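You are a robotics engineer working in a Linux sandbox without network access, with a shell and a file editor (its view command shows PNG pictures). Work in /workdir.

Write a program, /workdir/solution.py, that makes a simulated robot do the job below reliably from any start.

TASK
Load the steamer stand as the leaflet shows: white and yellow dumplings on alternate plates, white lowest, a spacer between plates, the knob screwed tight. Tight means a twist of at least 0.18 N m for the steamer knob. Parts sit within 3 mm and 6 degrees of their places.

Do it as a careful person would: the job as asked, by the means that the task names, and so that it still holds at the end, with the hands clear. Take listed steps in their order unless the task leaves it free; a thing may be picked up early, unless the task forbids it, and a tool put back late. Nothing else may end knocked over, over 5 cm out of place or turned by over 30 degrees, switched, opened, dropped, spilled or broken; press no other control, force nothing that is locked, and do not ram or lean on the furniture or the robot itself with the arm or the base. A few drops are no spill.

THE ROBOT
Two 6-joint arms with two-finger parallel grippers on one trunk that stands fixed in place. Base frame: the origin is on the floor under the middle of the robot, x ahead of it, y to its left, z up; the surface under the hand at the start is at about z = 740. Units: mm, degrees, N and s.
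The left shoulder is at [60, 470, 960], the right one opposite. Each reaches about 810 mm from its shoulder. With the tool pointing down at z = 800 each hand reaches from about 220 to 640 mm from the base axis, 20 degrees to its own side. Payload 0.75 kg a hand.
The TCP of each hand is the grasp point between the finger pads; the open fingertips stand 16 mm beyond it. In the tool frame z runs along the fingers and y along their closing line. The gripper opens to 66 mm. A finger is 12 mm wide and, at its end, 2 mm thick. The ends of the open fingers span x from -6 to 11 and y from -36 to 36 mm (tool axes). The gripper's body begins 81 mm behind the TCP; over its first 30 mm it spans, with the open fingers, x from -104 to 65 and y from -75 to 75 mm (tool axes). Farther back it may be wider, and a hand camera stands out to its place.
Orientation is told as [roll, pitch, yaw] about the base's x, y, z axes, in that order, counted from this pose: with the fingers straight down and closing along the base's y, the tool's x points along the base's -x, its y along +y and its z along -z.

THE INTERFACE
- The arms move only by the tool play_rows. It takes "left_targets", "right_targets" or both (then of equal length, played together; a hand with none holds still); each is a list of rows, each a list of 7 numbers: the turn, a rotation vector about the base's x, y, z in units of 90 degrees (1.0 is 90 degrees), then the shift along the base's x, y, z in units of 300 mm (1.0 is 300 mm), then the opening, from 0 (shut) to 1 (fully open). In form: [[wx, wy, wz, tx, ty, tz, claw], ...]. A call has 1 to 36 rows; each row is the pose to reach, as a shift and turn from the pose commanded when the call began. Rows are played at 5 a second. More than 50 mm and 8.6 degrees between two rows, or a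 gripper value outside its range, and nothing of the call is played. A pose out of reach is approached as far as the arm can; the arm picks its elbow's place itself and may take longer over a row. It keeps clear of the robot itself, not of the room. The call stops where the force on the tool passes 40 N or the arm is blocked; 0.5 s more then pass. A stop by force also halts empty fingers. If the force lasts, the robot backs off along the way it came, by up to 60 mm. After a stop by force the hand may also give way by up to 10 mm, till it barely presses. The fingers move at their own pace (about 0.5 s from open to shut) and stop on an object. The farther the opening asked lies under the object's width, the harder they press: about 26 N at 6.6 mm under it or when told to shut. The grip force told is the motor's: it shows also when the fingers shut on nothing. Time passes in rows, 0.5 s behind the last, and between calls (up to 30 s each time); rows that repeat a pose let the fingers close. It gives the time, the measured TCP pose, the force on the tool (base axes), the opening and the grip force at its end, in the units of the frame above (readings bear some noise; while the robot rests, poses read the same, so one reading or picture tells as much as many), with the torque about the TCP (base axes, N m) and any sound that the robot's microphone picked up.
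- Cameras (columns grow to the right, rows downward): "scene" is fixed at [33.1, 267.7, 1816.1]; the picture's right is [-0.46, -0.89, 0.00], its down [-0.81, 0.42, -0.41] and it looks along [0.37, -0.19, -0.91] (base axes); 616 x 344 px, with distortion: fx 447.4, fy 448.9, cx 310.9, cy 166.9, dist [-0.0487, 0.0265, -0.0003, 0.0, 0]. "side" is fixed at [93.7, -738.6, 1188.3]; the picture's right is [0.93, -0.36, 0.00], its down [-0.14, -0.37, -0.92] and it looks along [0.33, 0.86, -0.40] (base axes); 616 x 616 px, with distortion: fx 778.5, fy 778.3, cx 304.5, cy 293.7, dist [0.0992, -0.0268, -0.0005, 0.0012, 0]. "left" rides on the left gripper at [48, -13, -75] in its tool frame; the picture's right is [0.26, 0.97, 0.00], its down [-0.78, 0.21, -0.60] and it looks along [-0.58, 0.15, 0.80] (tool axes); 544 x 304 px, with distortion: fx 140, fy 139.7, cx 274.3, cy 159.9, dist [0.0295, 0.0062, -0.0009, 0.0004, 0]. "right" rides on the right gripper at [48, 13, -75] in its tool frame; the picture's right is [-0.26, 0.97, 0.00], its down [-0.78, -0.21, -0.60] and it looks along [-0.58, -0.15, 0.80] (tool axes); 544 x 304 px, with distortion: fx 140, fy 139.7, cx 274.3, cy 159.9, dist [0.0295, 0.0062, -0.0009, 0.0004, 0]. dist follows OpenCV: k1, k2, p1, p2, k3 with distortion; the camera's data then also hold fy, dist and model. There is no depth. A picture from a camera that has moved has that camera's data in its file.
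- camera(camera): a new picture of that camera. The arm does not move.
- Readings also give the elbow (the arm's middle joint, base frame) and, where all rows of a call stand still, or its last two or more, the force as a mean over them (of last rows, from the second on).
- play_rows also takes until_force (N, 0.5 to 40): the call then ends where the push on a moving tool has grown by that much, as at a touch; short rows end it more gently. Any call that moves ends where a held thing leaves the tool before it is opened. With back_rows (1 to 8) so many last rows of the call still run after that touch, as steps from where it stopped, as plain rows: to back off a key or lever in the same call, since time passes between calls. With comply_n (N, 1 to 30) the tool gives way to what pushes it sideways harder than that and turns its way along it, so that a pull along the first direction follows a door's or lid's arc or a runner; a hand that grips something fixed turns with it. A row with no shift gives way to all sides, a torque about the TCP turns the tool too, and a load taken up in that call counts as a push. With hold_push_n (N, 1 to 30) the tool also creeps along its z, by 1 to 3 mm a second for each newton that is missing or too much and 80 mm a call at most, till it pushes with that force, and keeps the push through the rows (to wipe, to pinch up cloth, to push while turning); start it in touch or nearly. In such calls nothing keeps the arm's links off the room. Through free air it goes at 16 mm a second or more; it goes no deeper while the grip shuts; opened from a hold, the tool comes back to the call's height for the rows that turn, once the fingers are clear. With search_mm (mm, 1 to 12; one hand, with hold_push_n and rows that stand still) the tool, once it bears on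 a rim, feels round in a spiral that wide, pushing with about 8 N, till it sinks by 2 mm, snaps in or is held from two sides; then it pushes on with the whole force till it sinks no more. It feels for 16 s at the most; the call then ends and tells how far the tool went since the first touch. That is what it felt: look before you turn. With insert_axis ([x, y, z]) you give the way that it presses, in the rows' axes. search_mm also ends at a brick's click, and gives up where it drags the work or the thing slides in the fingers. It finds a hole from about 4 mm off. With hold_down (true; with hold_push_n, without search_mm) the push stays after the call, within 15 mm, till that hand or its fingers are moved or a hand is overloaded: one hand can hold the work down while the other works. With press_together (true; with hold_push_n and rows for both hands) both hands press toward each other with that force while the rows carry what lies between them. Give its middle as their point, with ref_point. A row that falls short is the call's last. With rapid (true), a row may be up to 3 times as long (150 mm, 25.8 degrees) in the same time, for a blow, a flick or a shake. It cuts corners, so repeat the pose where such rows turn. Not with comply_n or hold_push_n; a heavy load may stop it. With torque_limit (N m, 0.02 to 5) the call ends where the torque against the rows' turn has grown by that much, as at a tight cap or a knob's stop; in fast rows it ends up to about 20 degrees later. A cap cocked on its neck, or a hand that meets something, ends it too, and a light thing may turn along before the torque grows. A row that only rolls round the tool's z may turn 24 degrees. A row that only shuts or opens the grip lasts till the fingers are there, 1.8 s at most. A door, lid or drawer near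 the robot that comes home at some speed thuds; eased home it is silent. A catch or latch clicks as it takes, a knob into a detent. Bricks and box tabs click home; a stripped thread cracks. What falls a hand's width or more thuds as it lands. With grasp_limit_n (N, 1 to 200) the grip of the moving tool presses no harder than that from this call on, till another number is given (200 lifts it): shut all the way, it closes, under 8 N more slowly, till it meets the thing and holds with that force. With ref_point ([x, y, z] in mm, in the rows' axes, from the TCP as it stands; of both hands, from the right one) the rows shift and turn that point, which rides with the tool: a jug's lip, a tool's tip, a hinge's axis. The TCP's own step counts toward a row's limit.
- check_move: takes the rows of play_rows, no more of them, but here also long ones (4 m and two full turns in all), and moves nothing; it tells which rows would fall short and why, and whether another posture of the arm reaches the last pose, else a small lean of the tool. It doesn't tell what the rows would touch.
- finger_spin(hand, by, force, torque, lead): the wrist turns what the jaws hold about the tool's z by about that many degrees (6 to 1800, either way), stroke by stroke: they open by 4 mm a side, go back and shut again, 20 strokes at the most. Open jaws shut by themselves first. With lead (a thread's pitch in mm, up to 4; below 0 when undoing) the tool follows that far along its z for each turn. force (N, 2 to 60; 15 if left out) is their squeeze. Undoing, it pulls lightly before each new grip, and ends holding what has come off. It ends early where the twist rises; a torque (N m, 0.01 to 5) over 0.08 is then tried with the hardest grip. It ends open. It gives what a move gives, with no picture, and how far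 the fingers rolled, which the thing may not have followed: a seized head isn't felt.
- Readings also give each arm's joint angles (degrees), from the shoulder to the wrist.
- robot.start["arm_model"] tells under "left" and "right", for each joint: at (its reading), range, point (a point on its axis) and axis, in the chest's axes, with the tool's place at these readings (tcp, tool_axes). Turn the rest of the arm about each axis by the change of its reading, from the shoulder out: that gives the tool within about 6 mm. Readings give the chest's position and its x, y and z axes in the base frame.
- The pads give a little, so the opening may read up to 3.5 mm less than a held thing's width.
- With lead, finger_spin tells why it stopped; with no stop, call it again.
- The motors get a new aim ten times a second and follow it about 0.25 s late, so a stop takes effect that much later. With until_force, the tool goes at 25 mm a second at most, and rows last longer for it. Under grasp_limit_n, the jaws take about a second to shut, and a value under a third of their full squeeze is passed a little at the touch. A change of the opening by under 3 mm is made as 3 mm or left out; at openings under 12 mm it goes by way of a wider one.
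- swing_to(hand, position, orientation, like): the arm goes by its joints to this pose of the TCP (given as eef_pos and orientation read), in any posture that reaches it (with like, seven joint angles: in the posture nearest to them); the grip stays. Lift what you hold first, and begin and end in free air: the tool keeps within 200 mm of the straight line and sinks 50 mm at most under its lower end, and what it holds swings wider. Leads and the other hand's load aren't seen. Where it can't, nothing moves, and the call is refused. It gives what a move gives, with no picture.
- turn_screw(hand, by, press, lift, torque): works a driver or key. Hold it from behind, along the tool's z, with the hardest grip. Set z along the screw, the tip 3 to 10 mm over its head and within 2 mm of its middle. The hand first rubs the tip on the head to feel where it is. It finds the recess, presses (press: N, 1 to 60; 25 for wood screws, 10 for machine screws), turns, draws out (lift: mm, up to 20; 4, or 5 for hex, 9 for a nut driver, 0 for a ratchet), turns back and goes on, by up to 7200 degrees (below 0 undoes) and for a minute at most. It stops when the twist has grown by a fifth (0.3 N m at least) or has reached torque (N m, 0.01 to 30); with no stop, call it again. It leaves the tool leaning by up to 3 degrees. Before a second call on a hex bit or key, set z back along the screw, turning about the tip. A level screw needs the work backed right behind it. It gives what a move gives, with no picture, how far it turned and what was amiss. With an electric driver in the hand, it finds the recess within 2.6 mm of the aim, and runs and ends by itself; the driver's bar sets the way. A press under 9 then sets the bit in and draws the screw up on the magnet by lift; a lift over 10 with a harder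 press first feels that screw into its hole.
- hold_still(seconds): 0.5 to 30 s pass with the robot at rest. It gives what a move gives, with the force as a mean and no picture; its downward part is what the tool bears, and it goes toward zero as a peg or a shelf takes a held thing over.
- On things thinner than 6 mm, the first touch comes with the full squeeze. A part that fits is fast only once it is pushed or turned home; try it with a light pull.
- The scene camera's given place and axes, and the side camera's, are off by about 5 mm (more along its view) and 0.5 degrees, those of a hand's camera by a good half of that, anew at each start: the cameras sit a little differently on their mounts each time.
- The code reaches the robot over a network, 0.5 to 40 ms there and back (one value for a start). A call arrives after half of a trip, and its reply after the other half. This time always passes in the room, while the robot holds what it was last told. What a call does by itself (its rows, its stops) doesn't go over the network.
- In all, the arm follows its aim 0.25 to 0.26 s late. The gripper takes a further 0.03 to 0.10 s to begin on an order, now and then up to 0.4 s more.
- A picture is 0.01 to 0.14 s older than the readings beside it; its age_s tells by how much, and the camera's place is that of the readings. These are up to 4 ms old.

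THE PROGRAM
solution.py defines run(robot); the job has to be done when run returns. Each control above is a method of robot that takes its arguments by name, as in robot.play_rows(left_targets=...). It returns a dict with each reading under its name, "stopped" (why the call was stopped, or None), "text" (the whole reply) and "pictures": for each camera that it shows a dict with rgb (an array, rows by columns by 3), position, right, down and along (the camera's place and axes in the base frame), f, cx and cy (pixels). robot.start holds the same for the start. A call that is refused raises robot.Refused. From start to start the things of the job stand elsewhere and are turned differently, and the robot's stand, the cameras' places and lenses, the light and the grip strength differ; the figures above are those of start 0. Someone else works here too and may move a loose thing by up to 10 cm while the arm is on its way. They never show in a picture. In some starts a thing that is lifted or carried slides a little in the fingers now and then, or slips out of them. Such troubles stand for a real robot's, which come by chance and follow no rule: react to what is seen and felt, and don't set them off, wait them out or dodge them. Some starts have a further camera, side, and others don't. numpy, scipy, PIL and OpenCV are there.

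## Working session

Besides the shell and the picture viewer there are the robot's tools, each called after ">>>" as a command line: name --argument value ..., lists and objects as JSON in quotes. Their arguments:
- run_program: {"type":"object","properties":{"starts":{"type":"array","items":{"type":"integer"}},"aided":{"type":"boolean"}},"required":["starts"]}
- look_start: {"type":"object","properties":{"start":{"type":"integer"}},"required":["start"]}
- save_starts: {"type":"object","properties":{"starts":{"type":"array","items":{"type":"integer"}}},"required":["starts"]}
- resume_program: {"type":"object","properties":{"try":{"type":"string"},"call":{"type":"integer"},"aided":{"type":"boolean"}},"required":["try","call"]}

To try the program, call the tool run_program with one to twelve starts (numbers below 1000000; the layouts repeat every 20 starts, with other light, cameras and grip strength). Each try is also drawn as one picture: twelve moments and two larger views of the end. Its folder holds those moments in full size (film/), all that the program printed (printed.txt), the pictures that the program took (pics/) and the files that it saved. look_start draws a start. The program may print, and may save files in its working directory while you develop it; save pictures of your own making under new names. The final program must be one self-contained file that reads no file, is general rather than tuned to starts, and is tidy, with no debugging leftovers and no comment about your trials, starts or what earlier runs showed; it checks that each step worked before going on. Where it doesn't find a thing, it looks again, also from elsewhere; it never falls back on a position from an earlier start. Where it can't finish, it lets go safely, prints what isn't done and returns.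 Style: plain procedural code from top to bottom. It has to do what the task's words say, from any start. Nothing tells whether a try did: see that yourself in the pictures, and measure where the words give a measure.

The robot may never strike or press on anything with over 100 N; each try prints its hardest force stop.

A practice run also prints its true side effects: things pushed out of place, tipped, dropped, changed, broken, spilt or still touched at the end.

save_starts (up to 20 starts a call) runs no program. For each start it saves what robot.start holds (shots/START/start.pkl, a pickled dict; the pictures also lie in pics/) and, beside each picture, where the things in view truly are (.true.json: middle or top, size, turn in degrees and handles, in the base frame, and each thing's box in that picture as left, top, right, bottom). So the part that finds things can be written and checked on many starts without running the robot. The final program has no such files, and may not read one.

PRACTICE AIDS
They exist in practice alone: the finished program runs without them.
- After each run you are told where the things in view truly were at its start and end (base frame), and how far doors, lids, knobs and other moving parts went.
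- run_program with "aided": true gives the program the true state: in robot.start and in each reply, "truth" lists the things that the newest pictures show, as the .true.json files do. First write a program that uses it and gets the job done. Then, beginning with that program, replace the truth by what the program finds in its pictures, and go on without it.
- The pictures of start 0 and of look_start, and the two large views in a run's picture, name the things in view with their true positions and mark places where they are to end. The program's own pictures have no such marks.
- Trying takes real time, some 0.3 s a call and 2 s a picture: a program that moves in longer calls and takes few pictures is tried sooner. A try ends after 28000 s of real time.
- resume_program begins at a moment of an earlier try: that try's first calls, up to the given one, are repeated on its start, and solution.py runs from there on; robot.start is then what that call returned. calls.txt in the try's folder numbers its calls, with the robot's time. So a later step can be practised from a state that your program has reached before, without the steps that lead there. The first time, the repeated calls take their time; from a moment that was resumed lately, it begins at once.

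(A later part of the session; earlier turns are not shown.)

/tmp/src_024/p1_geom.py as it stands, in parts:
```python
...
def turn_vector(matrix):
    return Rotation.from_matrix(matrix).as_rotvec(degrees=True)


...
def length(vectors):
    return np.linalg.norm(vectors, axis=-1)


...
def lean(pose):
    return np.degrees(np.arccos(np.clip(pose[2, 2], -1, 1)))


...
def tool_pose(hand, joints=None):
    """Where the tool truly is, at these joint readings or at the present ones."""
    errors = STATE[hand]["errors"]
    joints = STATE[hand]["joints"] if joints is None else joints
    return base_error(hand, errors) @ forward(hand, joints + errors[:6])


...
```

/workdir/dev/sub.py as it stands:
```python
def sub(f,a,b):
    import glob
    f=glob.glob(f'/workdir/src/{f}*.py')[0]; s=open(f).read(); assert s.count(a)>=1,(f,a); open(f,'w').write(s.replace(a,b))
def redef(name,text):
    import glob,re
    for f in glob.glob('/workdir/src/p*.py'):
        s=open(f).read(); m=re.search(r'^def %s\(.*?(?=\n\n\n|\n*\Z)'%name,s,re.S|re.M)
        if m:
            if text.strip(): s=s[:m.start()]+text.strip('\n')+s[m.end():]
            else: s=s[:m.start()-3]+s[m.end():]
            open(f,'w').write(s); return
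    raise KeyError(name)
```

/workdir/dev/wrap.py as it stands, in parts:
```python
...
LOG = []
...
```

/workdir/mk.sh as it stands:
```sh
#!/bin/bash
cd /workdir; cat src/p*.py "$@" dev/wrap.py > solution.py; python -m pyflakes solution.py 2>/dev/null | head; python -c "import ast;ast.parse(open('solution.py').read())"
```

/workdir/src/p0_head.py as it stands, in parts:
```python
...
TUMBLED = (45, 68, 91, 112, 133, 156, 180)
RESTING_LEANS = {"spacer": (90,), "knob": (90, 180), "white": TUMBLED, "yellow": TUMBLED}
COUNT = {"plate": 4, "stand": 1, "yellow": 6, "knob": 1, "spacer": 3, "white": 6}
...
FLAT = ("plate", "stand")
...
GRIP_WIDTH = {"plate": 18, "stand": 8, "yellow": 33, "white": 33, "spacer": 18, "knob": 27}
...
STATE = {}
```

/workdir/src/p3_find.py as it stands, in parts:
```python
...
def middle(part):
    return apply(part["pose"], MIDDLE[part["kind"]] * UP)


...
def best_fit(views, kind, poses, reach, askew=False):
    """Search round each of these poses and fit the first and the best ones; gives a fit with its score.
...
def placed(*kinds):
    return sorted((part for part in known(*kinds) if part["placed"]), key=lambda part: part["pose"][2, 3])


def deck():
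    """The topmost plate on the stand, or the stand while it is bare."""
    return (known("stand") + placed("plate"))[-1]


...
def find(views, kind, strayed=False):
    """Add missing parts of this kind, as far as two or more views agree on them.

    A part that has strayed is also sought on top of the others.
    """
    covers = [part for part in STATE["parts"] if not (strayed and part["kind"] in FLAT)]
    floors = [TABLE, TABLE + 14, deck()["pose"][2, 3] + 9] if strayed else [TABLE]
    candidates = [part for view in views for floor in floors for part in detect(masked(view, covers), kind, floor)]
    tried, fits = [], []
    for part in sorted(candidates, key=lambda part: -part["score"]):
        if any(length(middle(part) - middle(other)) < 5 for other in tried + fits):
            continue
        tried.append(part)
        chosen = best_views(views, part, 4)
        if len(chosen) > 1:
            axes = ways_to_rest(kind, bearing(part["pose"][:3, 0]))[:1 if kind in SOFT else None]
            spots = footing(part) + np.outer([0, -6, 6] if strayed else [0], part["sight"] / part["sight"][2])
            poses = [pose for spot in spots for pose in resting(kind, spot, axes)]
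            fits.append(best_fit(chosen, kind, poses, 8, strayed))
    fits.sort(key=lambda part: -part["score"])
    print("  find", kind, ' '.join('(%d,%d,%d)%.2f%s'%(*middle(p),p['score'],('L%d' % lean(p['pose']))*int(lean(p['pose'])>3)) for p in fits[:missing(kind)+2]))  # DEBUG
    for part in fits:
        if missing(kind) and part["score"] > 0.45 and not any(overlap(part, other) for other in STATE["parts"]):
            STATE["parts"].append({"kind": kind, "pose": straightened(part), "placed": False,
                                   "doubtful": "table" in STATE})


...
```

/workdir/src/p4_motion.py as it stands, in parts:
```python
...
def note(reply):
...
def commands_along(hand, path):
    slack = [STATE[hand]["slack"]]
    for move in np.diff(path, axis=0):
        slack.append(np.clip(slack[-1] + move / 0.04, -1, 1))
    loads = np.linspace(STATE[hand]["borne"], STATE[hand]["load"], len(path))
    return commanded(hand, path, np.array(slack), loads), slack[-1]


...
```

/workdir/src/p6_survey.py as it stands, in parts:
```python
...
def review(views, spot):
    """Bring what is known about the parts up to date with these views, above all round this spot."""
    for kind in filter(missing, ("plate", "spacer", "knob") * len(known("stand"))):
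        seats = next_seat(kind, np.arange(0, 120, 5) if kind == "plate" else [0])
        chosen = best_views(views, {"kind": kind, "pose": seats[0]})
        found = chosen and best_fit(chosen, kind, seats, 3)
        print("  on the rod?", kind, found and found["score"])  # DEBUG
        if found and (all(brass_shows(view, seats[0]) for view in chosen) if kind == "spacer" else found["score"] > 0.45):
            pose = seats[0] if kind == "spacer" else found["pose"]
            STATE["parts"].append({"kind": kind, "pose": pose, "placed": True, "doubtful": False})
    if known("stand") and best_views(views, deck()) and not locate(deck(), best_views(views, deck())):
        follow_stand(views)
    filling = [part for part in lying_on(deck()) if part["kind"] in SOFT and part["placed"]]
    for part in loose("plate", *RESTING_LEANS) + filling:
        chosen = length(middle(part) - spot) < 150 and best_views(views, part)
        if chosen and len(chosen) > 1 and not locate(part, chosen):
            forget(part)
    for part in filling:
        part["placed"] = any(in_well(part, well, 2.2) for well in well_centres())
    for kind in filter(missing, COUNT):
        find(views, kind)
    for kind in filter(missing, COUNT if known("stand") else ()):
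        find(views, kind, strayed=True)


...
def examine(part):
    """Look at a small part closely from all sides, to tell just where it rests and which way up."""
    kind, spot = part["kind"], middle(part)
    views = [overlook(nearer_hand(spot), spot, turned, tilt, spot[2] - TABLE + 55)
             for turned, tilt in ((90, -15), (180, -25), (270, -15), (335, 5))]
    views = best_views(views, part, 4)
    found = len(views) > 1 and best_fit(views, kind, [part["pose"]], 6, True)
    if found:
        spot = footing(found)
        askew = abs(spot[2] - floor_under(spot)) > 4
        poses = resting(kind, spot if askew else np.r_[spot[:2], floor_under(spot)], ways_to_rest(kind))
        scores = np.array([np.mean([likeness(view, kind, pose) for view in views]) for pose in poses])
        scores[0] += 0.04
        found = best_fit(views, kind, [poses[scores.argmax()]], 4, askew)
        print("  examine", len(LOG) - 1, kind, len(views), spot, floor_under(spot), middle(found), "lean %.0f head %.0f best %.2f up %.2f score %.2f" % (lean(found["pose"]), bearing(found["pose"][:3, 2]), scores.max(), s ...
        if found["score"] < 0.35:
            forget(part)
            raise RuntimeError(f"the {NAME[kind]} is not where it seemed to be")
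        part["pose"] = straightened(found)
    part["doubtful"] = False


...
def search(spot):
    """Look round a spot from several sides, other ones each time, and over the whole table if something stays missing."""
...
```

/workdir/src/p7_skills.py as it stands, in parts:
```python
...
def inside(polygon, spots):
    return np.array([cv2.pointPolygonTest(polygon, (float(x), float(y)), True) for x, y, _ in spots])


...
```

```bash
cd /workdir && cat > /tmp/e2.py <<'E'
import sys; sys.path.insert(0,'dev')
from sub import *
sub('p6','''    for kind in filter(missing, COUNT):
        find(views, kind)
''','''    for kind in filter(missing, FLAT):
        find(views, kind)
''')
sub('p3','''            fits.append(best_fit(chosen, kind, poses, 8, strayed))
''','''            fits.append(best_fit(chosen, kind, poses, 8, strayed))
            if strayed:
                fits[-1]["score"] += 0.002 * min(inside(STATE["table"], [middle(part)])[0], 0)
''')
sub('p6','''        scores[0] += 0.04
''','''        scores += [STABLE.get(round(lean(pose)), 0) for pose in poses]
''')
sub('p0','RESTING_LEANS =','STABLE = {0: 0.09, 91: 0.06, 133: 0.06}  # the likeliest leans, and by how much they are favoured\nRESTING_LEANS =')
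E
python /tmp/e2.py; cat > dev/drop2.py <<'E'
KINDS = ("white", "yellow", "spacer", "knob")
CHANCE = {"white": .4, "yellow": .4, "spacer": 1, "knob": 1, "plate": 1}
def true_of(part):
    T = next(l[2].get('truth') for l in LOG[::-1] if l[0] == 'camera')
    if not T: return
    T = T['things'] if isinstance(T, dict) else T
    t = min(T, key=lambda t: length(np.array(t['centre']) - middle(part)))
    print("  TRUE", t['name'], t['centre'], 'tilt', t.get('tilt'), 'mine', middle(part).round(), round(lean(part['pose'])))
_examine, _take, _play, _thread, _descend = examine, take, play, thread, descend
DROP = {"rows": None, "done": set()}
def examine(part):
    _examine(part); true_of(part)
def take(part, *a, **k):
    rng = DROP.setdefault("rng", np.random.default_rng())
    key = (part["kind"], len(placed(*COUNT)))
    DROP["rows"] = None
    if key not in DROP["done"] and part["kind"] in KINDS and rng.random() < CHANCE[part["kind"]]:
        DROP["rows"] = int(rng.integers(3, 16))
    DROP["done"].add(key)
    return _take(part, *a, **k)
def play(hand, path, **o):
    arm = STATE[hand]
    if arm["holds"] and DROP["rows"] is not None:
        if DROP["rows"] <= len(path):
            n, DROP["rows"] = max(DROP["rows"], 1), None
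            piece = np.vstack([arm["expected"], path[:n + 2], path[:n + 2][-1]])
            poses, slack = commands_along(hand, piece)
            rows = np.c_[turn_vector(poses[1:, :3, :3] @ poses[0, :3, :3].T) / 90, (poses[1:, :3, 3] - poses[0, :3, 3]) / 300,
                         (np.arange(len(piece) - 1) >= n) * (GRIP_WIDTH[arm["holds"]["kind"]] + 6) / 66]
            note(STATE["robot"].play_rows(**{hand + "_targets": rows.tolist()}))
            arm.update(expected=piece[-1], slack=slack, borne=arm["load"])
            print("  DROP", arm["holds"]["kind"], len(LOG), tool_pose(hand)[:3, 3].round(), "deck", middle(deck()).round())
            return _play(hand, np.tile(piece[-1], (8, 1)))
        DROP["rows"] -= len(path)
    return _play(hand, path, **o)
def tighten_knob(): pass
E
./mk.sh dev/drop2.py
```

```text
(no output)
```

>>> run_program --starts '[42,45,46,47,40,50]' --aided true

```text
start 42: the program ran to its end; ended at 1075 s after 460 calls; force stops 0; side effects: ds spacer0 on the floor; picture: runs/025_start42/film.png
truly, at the start (base frame, mm): steamer stand middle [516.0, 1.0, 826.0], turned -98.0 degrees; steamer plate middle [366.0, 225.0, 754.0], turned -90.0 degrees; white dumpling middle [351.0, -174.0, 759.0], turned 19.0 degrees; white dumpling middle [345.0, -233.0, 759.0], turned 46.0 degrees; white dumpling middle [338.0, -290.0, 759.0], turned -57.0 degrees; brass spacer middle [285.0, 110.0, 750.0], turned -59.0 degrees; steamer plate middle [569.0, 211.0, 754.0], turned -72.0 degrees; yellow dumpling middle [463.0, -185.0, 759.0], turned -3.0 degrees; yellow dumpling middle [458.0, -241.0, 759.0], turned -162.0 degrees; yellow dumpling middle [453.0, -300.0, 759.0], turned 117.0 degrees; brass spacer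 middle [358.0, 76.0, 750.0], turned -88.0 degrees; steamer plate middle [366.0, 405.0, 754.0], turned -40.0 degrees; white dumpling middle [407.0, -180.0, 759.0], turned -127.0 degrees; white dumpling middle [401.0, -236.0, 759.0], turned 7.0 degrees; white dumpling middle [395.0, -293.0, 759.0], turned 47.0 degrees; brass spacer middle [393.0, -90.0, 750.0], turned 170.0 degrees
truly, at the end (base frame, mm): steamer stand middle [416.0, -57.0, 826.0], turned -97.0 degrees; steamer plate middle [366.0, 225.0, 754.0], turned -90.0 degrees; white dumpling middle [351.0, -174.0, 759.0], turned 19.0 degrees; white dumpling middle [345.0, -233.0, 759.0], turned 46.0 degrees; white dumpling middle [338.0, -290.0, 759.0], turned -57.0 degrees; brass spacer middle [629.0, -547.0, 9.0], turned -83.0 degrees; steamer plate middle [569.0, 211.0, 754.0], turned -72.0 degrees; yellow dumpling middle [463.0, -185.0, 759.0], turned -3.0 degrees; yellow dumpling middle [458.0, -241.0, 759.0], turned -162.0 degrees; yellow dumpling middle [453.0, -300.0, 759.0], turned 117.0 degrees; brass spacer middle [358.0, 76.0, 750.0], turned -88.0 degrees; steamer plate middle [416.0, -57.0, 763.0], turned -10.0 degrees; white dumpling middle [407.0, -180.0, 759.0], turned -127.0 degrees; white dumpling middle [401.0, -236.0, 759.0], turned 7.0 degrees; white dumpling middle [395.0, -293.0, 759.0], turned 47.0 degrees; brass spacer middle [300.0, 1.0, 750.0], turned 54.0 degrees
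Mishap: the spacer slipped out of the fingers.
Mishap: the spacer slipped out of the fingers.
Mishap: a spacer is not in sight.
Mishap: a spacer is not in sight.
Mishap: a spacer is not in sight.
Mishap: a spacer is not in sight.
Mishap: a spacer is not in sight.
Not done: the knob is not tight. Still to go on the stand: 3 x plate, 6 x yellow dumpling, 1 x knob, 3 x space
calls 461 pics 168 cpu 568

start 45: the program ran to its end; ended at 2635 s after 1280 calls; force stops 0; side effects: ds knob on the floor; picture: runs/025_start45/film.png
truly, at the start (base frame, mm): steamer stand middle [520.0, 22.0, 826.0], turned -86.0 degrees; steamer plate middle [366.0, 225.0, 754.0], turned -90.0 degrees; white dumpling middle [379.0, -214.0, 759.0], turned 23.0 degrees; white dumpling middle [376.0, -273.0, 759.0], turned 49.0 degrees; white dumpling middle [372.0, -330.0, 759.0], turned -54.0 degrees; brass spacer middle [397.0, 38.0, 750.0], turned -69.0 degrees; steamer plate middle [561.0, 222.0, 754.0], turned -75.0 degrees; yellow dumpling middle [492.0, -219.0, 759.0], turned 0.0 degrees; yellow dumpling middle [489.0, -275.0, 759.0], turned -159.0 degrees; yellow dumpling middle [487.0, -334.0, 759.0], turned 121.0 degrees; brass spacer middle [414.0, 94.0, 750.0], turned -77.0 degrees; steamer plate middle [366.0, 405.0, 754.0], turned -40.0 degrees; white dumpling middle [435.0, -217.0, 759.0], turned -124.0 degrees; white dumpling middle [432.0, -273.0, 759.0], turned 10.0 degrees; white dumpling middle [429.0, -330.0, 759.0], turned 50.0 degrees; brass spacer middle [329.0, 57.0, 750.0], turned -82.0 degrees
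truly, at the end (base frame, mm): steamer stand middle [424.0, -72.0, 826.0], turned -71.0 degrees; steamer plate middle [424.0, -72.0, 889.0], turned 166.0 degrees; white dumpling middle [454.0, -100.0, 768.0], turned -12.0 degrees; white dumpling middle [381.0, -84.0, 768.0], turned 112.0 degrees; white dumpling middle [380.0, -82.0, 852.0], turned -62.0 degrees; brass spacer middle [423.0, -72.0, 872.0], turned 149.0 degrees; steamer plate middle [424.0, -72.0, 847.0], turned -136.0 degrees; yellow dumpling middle [464.0, -60.0, 810.0], turned 40.0 degrees; yellow dumpling middle [412.0, -112.0, 810.0], turned -131.0 degrees; yellow dumpling middle [392.0, -41.0, 894.0], turned -165.0 degrees; brass spacer middle [424.0, -72.0, 788.0], turned -118.0 degrees; steamer plate middle [423.0, -71.0, 763.0], turned -14.0 degrees; white dumpling middle [434.0, -29.0, 768.0], turned 38.0 degrees; white dumpling middle [436.0, -29.0, 852.0], turned -21.0 degrees; white dumpling middle [452.0, -102.0, 852.0], turned 30.0 degrees; brass spacer middle [424.0, -72.0, 830.0], turned -96.0 degrees
Mishap: the yellow dumpling slipped out of the fingers.
Mishap: the knob slipped out of the fingers.
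Mishap: a knob is not in sight.
Mishap: a knob is not in sight.
Mishap: a knob is not in sight.
Mishap: a knob is not in sight.
Mishap: a knob is not in sight.
Not done: the knob is not tight. Still to go on the stand: 1 x knob
calls 1281 pics 376 cpu 1107

start 46: the program ran to its end; ended at 1802 s after 840 calls; force stops 0; side effects: none; picture: runs/025_start46/film.png
truly, at the start (base frame, mm): steamer stand middle [546.0, -39.0, 826.0], turned -70.0 degrees; steamer plate middle [416.0, 175.0, 754.0], turned -90.0 degrees; white dumpling middle [446.0, -287.0, 759.0], turned 51.0 degrees; white dumpling middle [472.0, -341.0, 759.0], turned 77.0 degrees; white dumpling middle [495.0, -393.0, 759.0], turned -25.0 degrees; brass spacer middle [333.0, 16.0, 750.0], turned -99.0 degrees; steamer plate middle [598.0, 175.0, 754.0], turned -65.0 degrees; yellow dumpling middle [548.0, -238.0, 759.0], turned 29.0 degrees; yellow dumpling middle [572.0, -289.0, 759.0], turned -131.0 degrees; yellow dumpling middle [599.0, -341.0, 759.0], turned 149.0 degrees; brass spacer middle [431.0, -49.0, 750.0], turned -63.0 degrees; steamer plate middle [411.0, 383.0, 754.0], turned -44.0 degrees; white dumpling middle [497.0, -263.0, 759.0], turned -96.0 degrees; white dumpling middle [521.0, -314.0, 759.0], turned 39.0 degrees; white dumpling middle [546.0, -366.0, 759.0], turned 78.0 degrees; brass spacer middle [396.0, 35.0, 750.0], turned -111.0 degrees
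truly, at the end (base frame, mm): steamer stand middle [449.0, -95.0, 826.0], turned -71.0 degrees; steamer plate middle [449.0, -94.0, 805.0], turned -75.0 degrees; white dumpling middle [478.0, -127.0, 768.0], turned 13.0 degrees; white dumpling middle [472.0, -341.0, 759.0], turned 77.0 degrees; white dumpling middle [495.0, -393.0, 759.0], turned -25.0 degrees; brass spacer middle [450.0, -95.0, 788.0], turned -89.0 degrees; steamer plate middle [598.0, 175.0, 754.0], turned -65.0 degrees; yellow dumpling middle [491.0, -82.0, 810.0], turned -176.0 degrees; yellow dumpling middle [438.0, -136.0, 810.0], turned -111.0 degrees; yellow dumpling middle [599.0, -341.0, 759.0], turned 149.0 degrees; brass spacer middle [449.0, -94.0, 830.0], turned -70.0 degrees; steamer plate middle [450.0, -95.0, 763.0], turned -17.0 degrees; white dumpling middle [464.0, -54.0, 768.0], turned -86.0 degrees; white dumpling middle [407.0, -105.0, 768.0], turned 73.0 degrees; white dumpling middle [546.0, -366.0, 759.0], turned 78.0 degrees; brass spacer middle [384.0, -49.0, 750.0], turned -112.0 degrees
Mishap: the yellow dumpling slipped out of the fingers.
Mishap: no hand gets at the spacer.
Mishap: no hand gets at the spacer.
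Mishap: no hand gets at the spacer.
Mishap: no hand gets at the spacer.
Mishap: no hand gets at the spacer.
Mishap: no hand gets at the spacer.
Not done: the knob is not tight. Still to go on the stand: 1 x plate, 3 x yellow dumpling, 1 x knob, 1 x space
calls 841 pics 228 cpu 498

start 47: the program ran to its end; ended at 2689 s after 1307 calls; force stops 0; side effects: ds knob on the floor; picture: runs/025_start47/film.png
truly, at the start (base frame, mm): steamer stand middle [489.0, 14.0, 826.0], turned -72.0 degrees; steamer plate middle [366.0, 225.0, 754.0], turned -90.0 degrees; white dumpling middle [331.0, -194.0, 759.0], turned 33.0 degrees; white dumpling middle [340.0, -253.0, 759.0], turned 59.0 degrees; white dumpling middle [346.0, -310.0, 759.0], turned -43.0 degrees; brass spacer middle [301.0, 84.0, 750.0], turned -90.0 degrees; steamer plate middle [548.0, 225.0, 754.0], turned -65.0 degrees; yellow dumpling middle [443.0, -178.0, 759.0], turned 11.0 degrees; yellow dumpling middle [451.0, -234.0, 759.0], turned -149.0 degrees; yellow dumpling middle [460.0, -293.0, 759.0], turned 131.0 degrees; brass spacer middle [372.0, 111.0, 750.0], turned -11.0 degrees; steamer plate middle [365.0, 442.0, 754.0], turned -40.0 degrees; white dumpling middle [387.0, -187.0, 759.0], turned -114.0 degrees; white dumpling middle [395.0, -243.0, 759.0], turned 21.0 degrees; white dumpling middle [402.0, -300.0, 759.0], turned 60.0 degrees; brass spacer middle [359.0, 26.0, 750.0], turned 64.0 degrees
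truly, at the end (base frame, mm): steamer stand middle [404.0, -62.0, 826.0], turned -72.0 degrees; steamer plate middle [405.0, -62.0, 847.0], turned 167.0 degrees; white dumpling middle [374.0, -32.0, 768.0], turned 121.0 degrees; white dumpling middle [446.0, -49.0, 852.0], turned 136.0 degrees; white dumpling middle [394.0, -103.0, 852.0], turned -11.0 degrees; brass spacer middle [404.0, -62.0, 788.0], turned -112.0 degrees; steamer plate middle [404.0, -62.0, 805.0], turned -132.0 degrees; yellow dumpling middle [436.0, -91.0, 810.0], turned 10.0 degrees; yellow dumpling middle [413.0, -20.0, 810.0], turned -148.0 degrees; yellow dumpling middle [435.0, -90.0, 894.0], turned 93.0 degrees; brass spacer middle [405.0, -62.0, 872.0], turned 103.0 degrees; steamer plate middle [404.0, -62.0, 763.0], turned 167.0 degrees; white dumpling middle [444.0, -49.0, 768.0], turned -114.0 degrees; white dumpling middle [394.0, -103.0, 768.0], turned 34.0 degrees; white dumpling middle [373.0, -33.0, 852.0], turned 130.0 degrees; brass spacer middle [404.0, -62.0, 830.0], turned 58.0 degrees
Mishap: the yellow dumpling slipped out of the fingers.
Mishap: the knob slipped out of the fingers.
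Mishap: a knob is not in sight.
Mishap: a knob is not in sight.
Mishap: a knob is not in sight.
Mishap: a knob is not in sight.
Mishap: a knob is not in sight.
Not done: the knob is not tight. Still to go on the stand: 1 x knob
calls 1308 pics 371 cpu 1021

start 40: the program ran to its end; ended at 1309 s after 627 calls; force stops 0; side effects: ds spacer0 on the floor; picture: runs/025_start40/film.png
truly, at the start (base frame, mm): steamer stand middle [384.0, 64.0, 826.0], turned -95.0 degrees; steamer plate middle [266.0, 275.0, 754.0], turned -90.0 degrees; white dumpling middle [351.0, -130.0, 759.0], turned 5.0 degrees; white dumpling middle [330.0, -186.0, 759.0], turned 31.0 degrees; white dumpling middle [308.0, -239.0, 759.0], turned -72.0 degrees; brass spacer middle [286.0, 122.0, 750.0], turned -115.0 degrees; steamer plate middle [457.0, 266.0, 754.0], turned -60.0 degrees; yellow dumpling middle [457.0, -170.0, 759.0], turned -18.0 degrees; yellow dumpling middle [437.0, -223.0, 759.0], turned -177.0 degrees; yellow dumpling middle [417.0, -279.0, 759.0], turned 103.0 degrees; brass spacer middle [272.0, 78.0, 750.0], turned -75.0 degrees; steamer plate middle [258.0, 474.0, 754.0], turned -40.0 degrees; white dumpling middle [404.0, -151.0, 759.0], turned -142.0 degrees; white dumpling middle [383.0, -203.0, 759.0], turned -8.0 degrees; white dumpling middle [363.0, -257.0, 759.0], turned 32.0 degrees; brass spacer middle [308.0, -52.0, 750.0], turned -90.0 degrees
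truly, at the end (base frame, mm): steamer stand middle [387.0, 42.0, 826.0], turned -90.0 degrees; steamer plate middle [387.0, 41.0, 805.0], turned -61.0 degrees; white dumpling middle [388.0, 85.0, 768.0], turned -14.0 degrees; white dumpling middle [350.0, 21.0, 768.0], turned -56.0 degrees; white dumpling middle [308.0, -239.0, 759.0], turned -72.0 degrees; brass spacer middle [-269.0, 441.0, 10.0], turned 161.0 degrees; steamer plate middle [387.0, 41.0, 763.0], turned -121.0 degrees; yellow dumpling middle [457.0, -170.0, 759.0], turned -18.0 degrees; yellow dumpling middle [437.0, -223.0, 759.0], turned -177.0 degrees; yellow dumpling middle [417.0, -279.0, 759.0], turned 103.0 degrees; brass spacer middle [387.0, 41.0, 788.0], turned -65.0 degrees; steamer plate middle [258.0, 474.0, 754.0], turned -40.0 degrees; white dumpling middle [424.0, 21.0, 768.0], turned 178.0 degrees; white dumpling middle [383.0, -203.0, 759.0], turned -8.0 degrees; white dumpling middle [363.0, -257.0, 759.0], turned 32.0 degrees; brass spacer middle [308.0, -52.0, 750.0], turned -90.0 degrees
Mishap: the white dumpling is not where it should be.
Mishap: the spacer slipped out of the fingers.
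Mishap: a spacer is not in sight.
Mishap: a spacer is not in sight.
Mishap: a spacer is not in sight.
Mishap: a spacer is not in sight.
Mishap: a spacer is not in sight.
Not done: the knob is not tight. Still to go on the stand: 2 x plate, 6 x yellow dumpling, 1 x knob, 2 x space
calls 628 pics 211 cpu 685

start 50: the program ran to its end; ended at 1275 s after 712 calls; force stops 0; side effects: none; picture: runs/025_start50/film.png
truly, at the start (base frame, mm): steamer stand middle [572.0, 56.0, 826.0], turned -89.0 degrees; steamer plate middle [416.0, 275.0, 754.0], turned -90.0 degrees; white dumpling middle [498.0, -120.0, 759.0], turned 15.0 degrees; white dumpling middle [487.0, -179.0, 759.0], turned 41.0 degrees; white dumpling middle [475.0, -234.0, 759.0], turned -62.0 degrees; brass spacer middle [339.0, 162.0, 750.0], turned -101.0 degrees; steamer plate middle [605.0, 241.0, 754.0], turned -66.0 degrees; yellow dumpling middle [609.0, -140.0, 759.0], turned -7.0 degrees; yellow dumpling middle [599.0, -196.0, 759.0], turned -167.0 degrees; yellow dumpling middle [589.0, -254.0, 759.0], turned 113.0 degrees; brass spacer middle [441.0, 122.0, 750.0], turned -91.0 degrees; steamer plate middle [413.0, 476.0, 754.0], turned -38.0 degrees; white dumpling middle [553.0, -131.0, 759.0], turned -132.0 degrees; white dumpling middle [542.0, -186.0, 759.0], turned 2.0 degrees; white dumpling middle [532.0, -242.0, 759.0], turned 42.0 degrees; brass spacer middle [368.0, 96.0, 750.0], turned -101.0 degrees
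truly, at the end (base frame, mm): steamer stand middle [405.0, 46.0, 826.0], turned -89.0 degrees; steamer plate middle [405.0, 45.0, 763.0], turned -120.0 degrees; white dumpling middle [441.0, 24.0, 768.0], turned 14.0 degrees; white dumpling middle [405.0, 90.0, 768.0], turned 85.0 degrees; white dumpling middle [475.0, -234.0, 759.0], turned -62.0 degrees; brass spacer middle [405.0, 45.0, 788.0], turned -77.0 degrees; steamer plate middle [405.0, 45.0, 805.0], turned -179.0 degrees; yellow dumpling middle [609.0, -140.0, 759.0], turned -7.0 degrees; yellow dumpling middle [599.0, -196.0, 759.0], turned -167.0 degrees; yellow dumpling middle [589.0, -254.0, 759.0], turned 113.0 degrees; brass spacer middle [424.0, -136.0, 750.0], turned -129.0 degrees; steamer plate middle [413.0, 476.0, 754.0], turned -38.0 degrees; white dumpling middle [368.0, 23.0, 768.0], turned -102.0 degrees; white dumpling middle [542.0, -186.0, 759.0], turned 2.0 degrees; white dumpling middle [532.0, -242.0, 759.0], turned 42.0 degrees; brass spacer middle [533.0, 10.0, 749.0], turned 70.0 degrees
Mishap: the spacer slipped out of the fingers.
Mishap: the spacer slipped out of the fingers.
Mishap: no hand gets at the spacer.
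Mishap: the spacer could not be set upright.
Mishap: no hand gets at the spacer.
Mishap: the spacer could not be set upright.
Mishap: no hand gets at the spacer.
Not done: the knob is not tight. Still to go on the stand: 2 x plate, 6 x yellow dumpling, 1 x knob, 2 x space
calls 713 pics 182 cpu 239
```

```bash
cd /workdir && cat > dev/dr.py <<'E'
import sys,glob,re
for f in sorted(sum([glob.glob(f'runs/{a}*/trace.txt') for a in sys.argv[1:]],[])):
    print('#',f[5:-10],end='')
    for l in open(f):
        if 'DROP' in l: m=re.findall(r'-?\d+',l); print('\n',l.split()[1][:2],m[0],'z'+m[3],end=' ')
        elif 'left the tool' in l: print('\n REAL',end=' ')
        elif l.startswith('  examine'): m=re.search(r'examine (\d+) (..)\w* (\d).*lean (\S+) head (\S+) best (\S+) up (\S+)',l); print(f'[{m[1]}{m[2]} L{m[4]} +{float(m[6])-float(m[7]):.2f}',end=']')
        elif 'TRUE' in l:
            n=[float(x) for x in re.findall(r'-?\d+\.?\d*',l)]; print('T%d dz%d'%(n[3],n[6]-n[2]),end=' ')
        elif l.startswith('Mishap') and 'slipped' not in l: print('!'+l[8:-2].replace('the ','').replace(' dumpling','')[:22],end=' ')
    print()
E
python dev/dr.py 025 | sed 's/\(!a [a-z ]* \)\1*/\1/' | cut -c1-260
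```

```text
# 025_start40
 sp 112 z933 [132sp L0 +0.00]T0 dz-1 
 wh 272 z812 [292wh L156 +0.06]T0 dz1 [320wh L133 +0.08]T133 dz3 !white is not where it  [363wh L0 +0.00]T0 dz-2 
 sp 428 z926 !a spacer is not in sig 
# 025_start42
 kn 62 z808 [82kn L90 +0.52]T0 dz4 
 sp 90 z805 [110sp L90 +0.55]T90 dz0 
 sp 261 z940 !a spacer is not in sig 
# 025_start45
 kn 60 z816 [80kn L0 +0.00]T0 dz15 
 sp 159 z921 [179sp L90 +0.60]T90 dz-1 !hand is held up on its 
 REAL [226sp L90 +0.58]T90 dz0 
 wh 306 z962 [328wh L45 +0.27]T51 dz-2 [363wh L0 +0.00]T0 dz-3 
 sp 477 z804 [499sp L0 +0.00]T0 dz-1 
 ye 560 z951 [580ye L0 +0.00]T0 dz-4 
 ye 610 z814 [630ye L3 +0.00]T0 dz-6 
 sp 706 z805 [726sp L90 +0.50]T90 dz0 
 ye 925 z898 [945ye L133 +0.07]!yellow is not where it [966ye L1 +0.00]T0 dz-6 
 ye 1019 z832 [1039ye L5 +0.00]T0 dz-15 
 kn 1068 z955 !a knob is not in sight 
# 025_start46
 kn 61 z813 [81kn L0 +0.00]T0 dz16 
 sp 92 z804 [111sp L0 +0.00]T0 dz-1 !spacer is not where it [209sp L0 +0.00]T0 dz0 
 wh 271 z814 [291wh L0 +0.00]T0 dz-3 
 sp 411 z807 [431sp L0 +0.00]T0 dz-1 
 ye 475 z894 [500ye L135 +0.30]T132 dz4 [533ye L133 +0.39]T132 dz2 !yellow is not where it [573ye L0 +0.00]T0 dz-3 
 ye 606 z884 [626ye L0 +0.00]T0 dz-3 
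 ye 657 z895 [677ye L0 +0.00]T0 dz-3 !no hand gets at spacer !no hand gets at spacer !no hand gets at spacer !no hand gets at spacer !no hand gets at spacer !no hand gets at spacer 
# 025_start47
 kn 60 z816 [80kn L1 +0.00]T0 dz-12 
 REAL [110sp L0 +0.00]T0 dz-1 
 sp 190 z921 [210sp L90 +0.56]T90 dz-1 !hand does not get wher 
 wh 305 z812 [325wh L0 +0.00]T0 dz-3 
 wh 358 z822 [380wh L0 +0.00]T0 dz-3 
 sp 467 z903 [487sp L0 +0.00]T0 dz-1 
 sp 666 z810 [688sp L90 +0.51]T90 dz0 
 wh 799 z905 [823wh L133 +0.37]T133 dz2 [857wh L133 +0.49]T132 dz2 !white is not where it  [894wh L0 +0.00]T0 dz-3 
 ye 1025 z850 [1045ye L0 +0.00]T0 dz-3 
 kn 1094 z804 !a knob is not in sight 
# 025_start50
 kn 63 z808 [83kn L3 +0.00]T0 dz-5 
 sp 96 z794 [116sp L0 +0.00]T0 dz-1 
 sp 212 z801 [232sp L0 +0.00]T0 dz-1 
 sp 402 z806 [424sp L90 +0.53]T90 dz0 !no hand gets at spacer !spacer could not be se !no hand gets at spacer !spacer could not be se !no hand gets at spacer 
```

```bash
cd /workdir && grep -B7 -A3 "held up" runs/025_start45/trace.txt | cut -c1-150; grep -B8 "left the tool" runs/025_start45/trace.txt | cut -c1-150 | grep -v "locate.*\(white\|yellow\|plate\)"; echo; grep -B8 "does not get" runs/025_start47/trace.txt | cut -c1-150;  grep -B4 "left the tool" runs/025_start47/trace.txt | cut -c1-100; python dev/rot.py 025 | cut -c1-100; grep -h "brass" runs/025*/trace.txt | awk '{printf "%s ", $2}'
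```

```text
  brass -2
  locate 171 left plate [427.33 -68.91 749.36] [0.6  0.49] yaw 77.4 score 0.92 share 0.95 
  find spacer (355,191,754)0.65L93 (355,190,755)0.65L92 (355,190,753)0.62L99
  examine 179 spacer 4 [354.65 192.3  743.11] 743.5206898087838 [354.84 191.84 752.48] lean 90 head 101 best 1.10 up 0.50 score 0.81
  TRUE brass spacer [352.0, 191.0, 753.0] tilt 90 mine [355. 192. 752.] 90
== take spacer 180 left head 101 tilt 10
  locate 181 left spacer [356.89 182.28 752.47] [0.23 0.27] yaw -78.3 score 0.77 share 0.71 lean 90
Mishap: the hand is held up on its way down.
  locate 196 right plate [426.89 -67.83 749.14] [-0.45  1.09] yaw 77.3 score 0.88 share 0.94 
  locate 196 left plate [368.8  226.27 740.  ] [ 0.21 -0.36] yaw -0.1 score 0.93 share 0.97 
  locate 196 left spacer [417.01  95.18 739.74] [ 0.05 -0.65] yaw 0.0 score 0.91 share 0.91 
  locate 196 left spacer [417.01  95.18 739.74] [ 0.05 -0.65] yaw 0.0 score 0.91 share 0.91 
  locate 196 left spacer [332.72  57.63 739.68] [ 0.09 -0.06] yaw 0.0 score 0.87 share 0.78 
  locate 196 left spacer [356.8  181.41 752.48] [-0.1  -0.88] yaw -80.7 score 0.73 share 0.80 lean 90
== take spacer 197 left head 9 tilt 10
  locate 198 left spacer [357.06 181.77 752.47] [0.27 0.36] yaw -77.3 score 0.82 share 0.77 lean 90
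  width 19.7
  [call 206 play_rows stopped: stopped in row 5 (left hand): the held thing left the tool; the commanded pose is now the measured one]

  examine 210 spacer 4 [358.47 120.06 738.95] 740.0 [358.4  120.12 748.34] lean 90 head 166 best 1.07 up 0.51 score 0.85
  TRUE brass spacer [350.0, 118.0, 749.0] tilt 90 mine [358. 120. 748.] 90
== take spacer 211 left head 166 tilt -50
  locate 214 left spacer [349.36 121.63 748.32] [-18.76   3.88] yaw 166.5 score 0.73 share 0.70 lean 90
== take spacer 215 left head 169 tilt 37
  locate 218 left spacer [368.1  117.57 748.32] [18.75 -4.05] yaw 170.2 score 0.85 share 0.92 lean 89
== take spacer 219 left head 167 tilt -50
  locate 222 left spacer [349.03 121.71 748.38] [-19.08   4.14] yaw 168.3 score 0.78 share 0.64 lean 90
Mishap: the hand does not get where it should.
stand shift [-90. -75.  -0.] [497.5   15.91 745.44]
== take spacer 81 left head -30 tilt 20
  locate 83 left spacer [367.25  28.68 739.89] [0.77 1.19] yaw -0.0 score 0.96 share 0.84 
  width 17.8
  [call 90 play_rows stopped: stopped in row 5 (left hand): the held thing left the tool; the comman
runs/025_start40/trace.txt 6
   dyaw   0.1 w 173 l tilt 42 rel  -16 side 1.5 z 1.4 off 2.1
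   dyaw   0.1 w 192 l tilt 30 rel  -16 side 0.4 z -0.6 off 2.3
   dyaw  -3.2 w 209 l tilt 30 rel   -6 side 0.9 z -0.1 off 2.3
   dyaw   0.0 w 243 r tilt 37 rel  -71 side -0.9 z 1.9 off 1.6
runs/025_start42/trace.txt 0
runs/025_start45/trace.txt 14
   dyaw   0.1 w 382 r tilt 30 rel  -51 side -1.9 z 0.6 off 2.3
   dyaw  -1.5 w 399 r tilt 30 rel  -59 side -0.3 z 1.0 off 1.1
   dyaw   0.0 w 415 r tilt 30 rel  -27 side -0.8 z -1.2 off 1.6
   dyaw  -2.6 y 631 r tilt 30 rel   34 side -0.2 z -0.2 off 1.0
   dyaw  -5.8 w 807 r tilt 30 rel  -45 side -0.0 z -0.4 off 1.0
   dyaw   1.6 w 825 r tilt 20 rel   99 side 0.9 z -0.9 off 3.4
runs/025_start46/trace.txt 8
   dyaw  -2.4 w 240 r tilt 30 rel   77 side 0.1 z 0.3 off 1.6
   dyaw  -1.3 w 292 r tilt 30 rel  -40 side 1.3 z -1.3 off 0.8
   dyaw   0.0 w 308 r tilt 20 rel  -17 side 2.1 z 2.0 off 2.4
   dyaw   2.6 w 328 r tilt 20 rel  -10 side -0.7 z -0.9 off 1.5
   dyaw   5.0 y 627 r tilt 37 rel   45 side -0.1 z -0.1 off 1.2
   dyaw  -0.1 y 678 r tilt 20 rel  -11 side -1.0 z -0.7 off 1.9
   dyaw  -1.8 y 694 r tilt 20 rel    1 side 0.1 z -0.7 off 0.1
runs/025_start47/trace.txt 15
   dyaw   0.0 w 381 r tilt 37 rel  -79 side 2.5 z 2.4 off 2.0
   dyaw  -0.2 y 518 r tilt 42 rel   83 side -0.7 z 0.6 off 2.1
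   dyaw  -0.1 y 538 l tilt 37 rel   75 side -0.3 z 1.2 off 2.1
   dyaw  -2.9 w 895 r tilt 20 rel  -57 side 0.3 z -0.4 off 0.5
runs/025_start50/trace.txt 3
   dyaw   3.5 w 267 r tilt 37 rel  116 side 0.5 z 1.9 off 1.7
-16 brass 23 -25 0 -26 -3 -25 -25 -2 -2 brass -3 brass -2 -1 -4 -2 -4 -1 -1 -2 -4 -1 brass -2 brass 2 brass 18 -0 brass 30 brass 27 brass -4 brass -12 brass 46 -2 brass 28 -3 brass -4 brass 29 -2 brass 56 0 brass 35 -3 brass -7 brass 43 -1 brass 
```

```bash
cd /workdir && grep -h -A5 "^stagger" runs/025*/trace.txt | grep "stagger\|locate\|Mis\|take pl" | awk '/stagger/{printf "\nS %.1f ",$2} /take/{printf "%s t%s ",$5,$9} /locate.* plate/{for(i=1;i<=NF;i++) if($i=="yaw") printf "%s ",$(i+1)}'; cat > dev/of.py <<'E'
import sys,re,glob,numpy as np
for a in sys.argv[1:]:
    t=''.join(open(f).read() for f in glob.glob(f'runs/{a}*/trace.txt')); O=[];Y=[]
    for blk in t.split('== take ')[1:]:
        sd=re.search(r'set down \[(.*)\]',blk); off=re.search(r'off by \[(.*)\]',blk); pl=re.findall(r'locate \d+ \w+ plate .*yaw (\S+)',blk)
        if sd and off: O.append(np.r_[np.array(sd[1].split(),float),np.array(off[1].split(),float),float(pl[1])-float(pl[0])])
    O=np.array(O); r=np.hypot(O[:,3],O[:,4])
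    print('\n',a,len(O),'off',np.percentile(r,[50,75,90,100]).round(1),'miss',np.percentile(np.hypot(O[:,0],O[:,1]),[50,75,90,100]).round(1),'dyaw',np.percentile(abs(O[:,5]),[50,75,90,100]).round(1),'corr',np.corrcoef(O[:,:2].ravel(),O[:,3:5].ravel())[0,1].round(2))
E
python dev/of.py 021 024 025
```

```text
S 3.0 right t47 13.8 14.9 14.9 
S 3.9 right t30 -47.3 -39.1 
S -4.2 right t30 -39.1 -45.3 -45.3 
S 10.1 right t47 3.2 13.6 13.5 
S -5.8 right t47 19.0 8.0 
S 5.2 right t47 8.1 15.3 15.2 
S 2.7 right t30 -105.4 -102.9 -102.8 
S -4.2 right t30 81.3 80.6 
S -3.5 right t30 80.7 80.8 
S -3.7 right t30 80.9 77.6 
S -6.8 left t47 -82.4 -87.0 
S -2.3 left t47 -87.2 -89.0 -89.0 
 021 50 off [0.9 1.3 1.7 4.4] miss [0.7 1.  1.3 1.8] dyaw [0.5 1.4 2.9 4.9] corr 0.56

 024 59 off [1.1 1.5 1.8 3.3] miss [0.7 0.9 1.3 3.1] dyaw [0.1 0.2 0.6 5.6] corr 0.55

 025 46 off [1.1 1.6 2.2 3.4] miss [0.8 1.1 1.6 2.7] dyaw [0.1 1.1 2.8 5.8] corr 0.77
```

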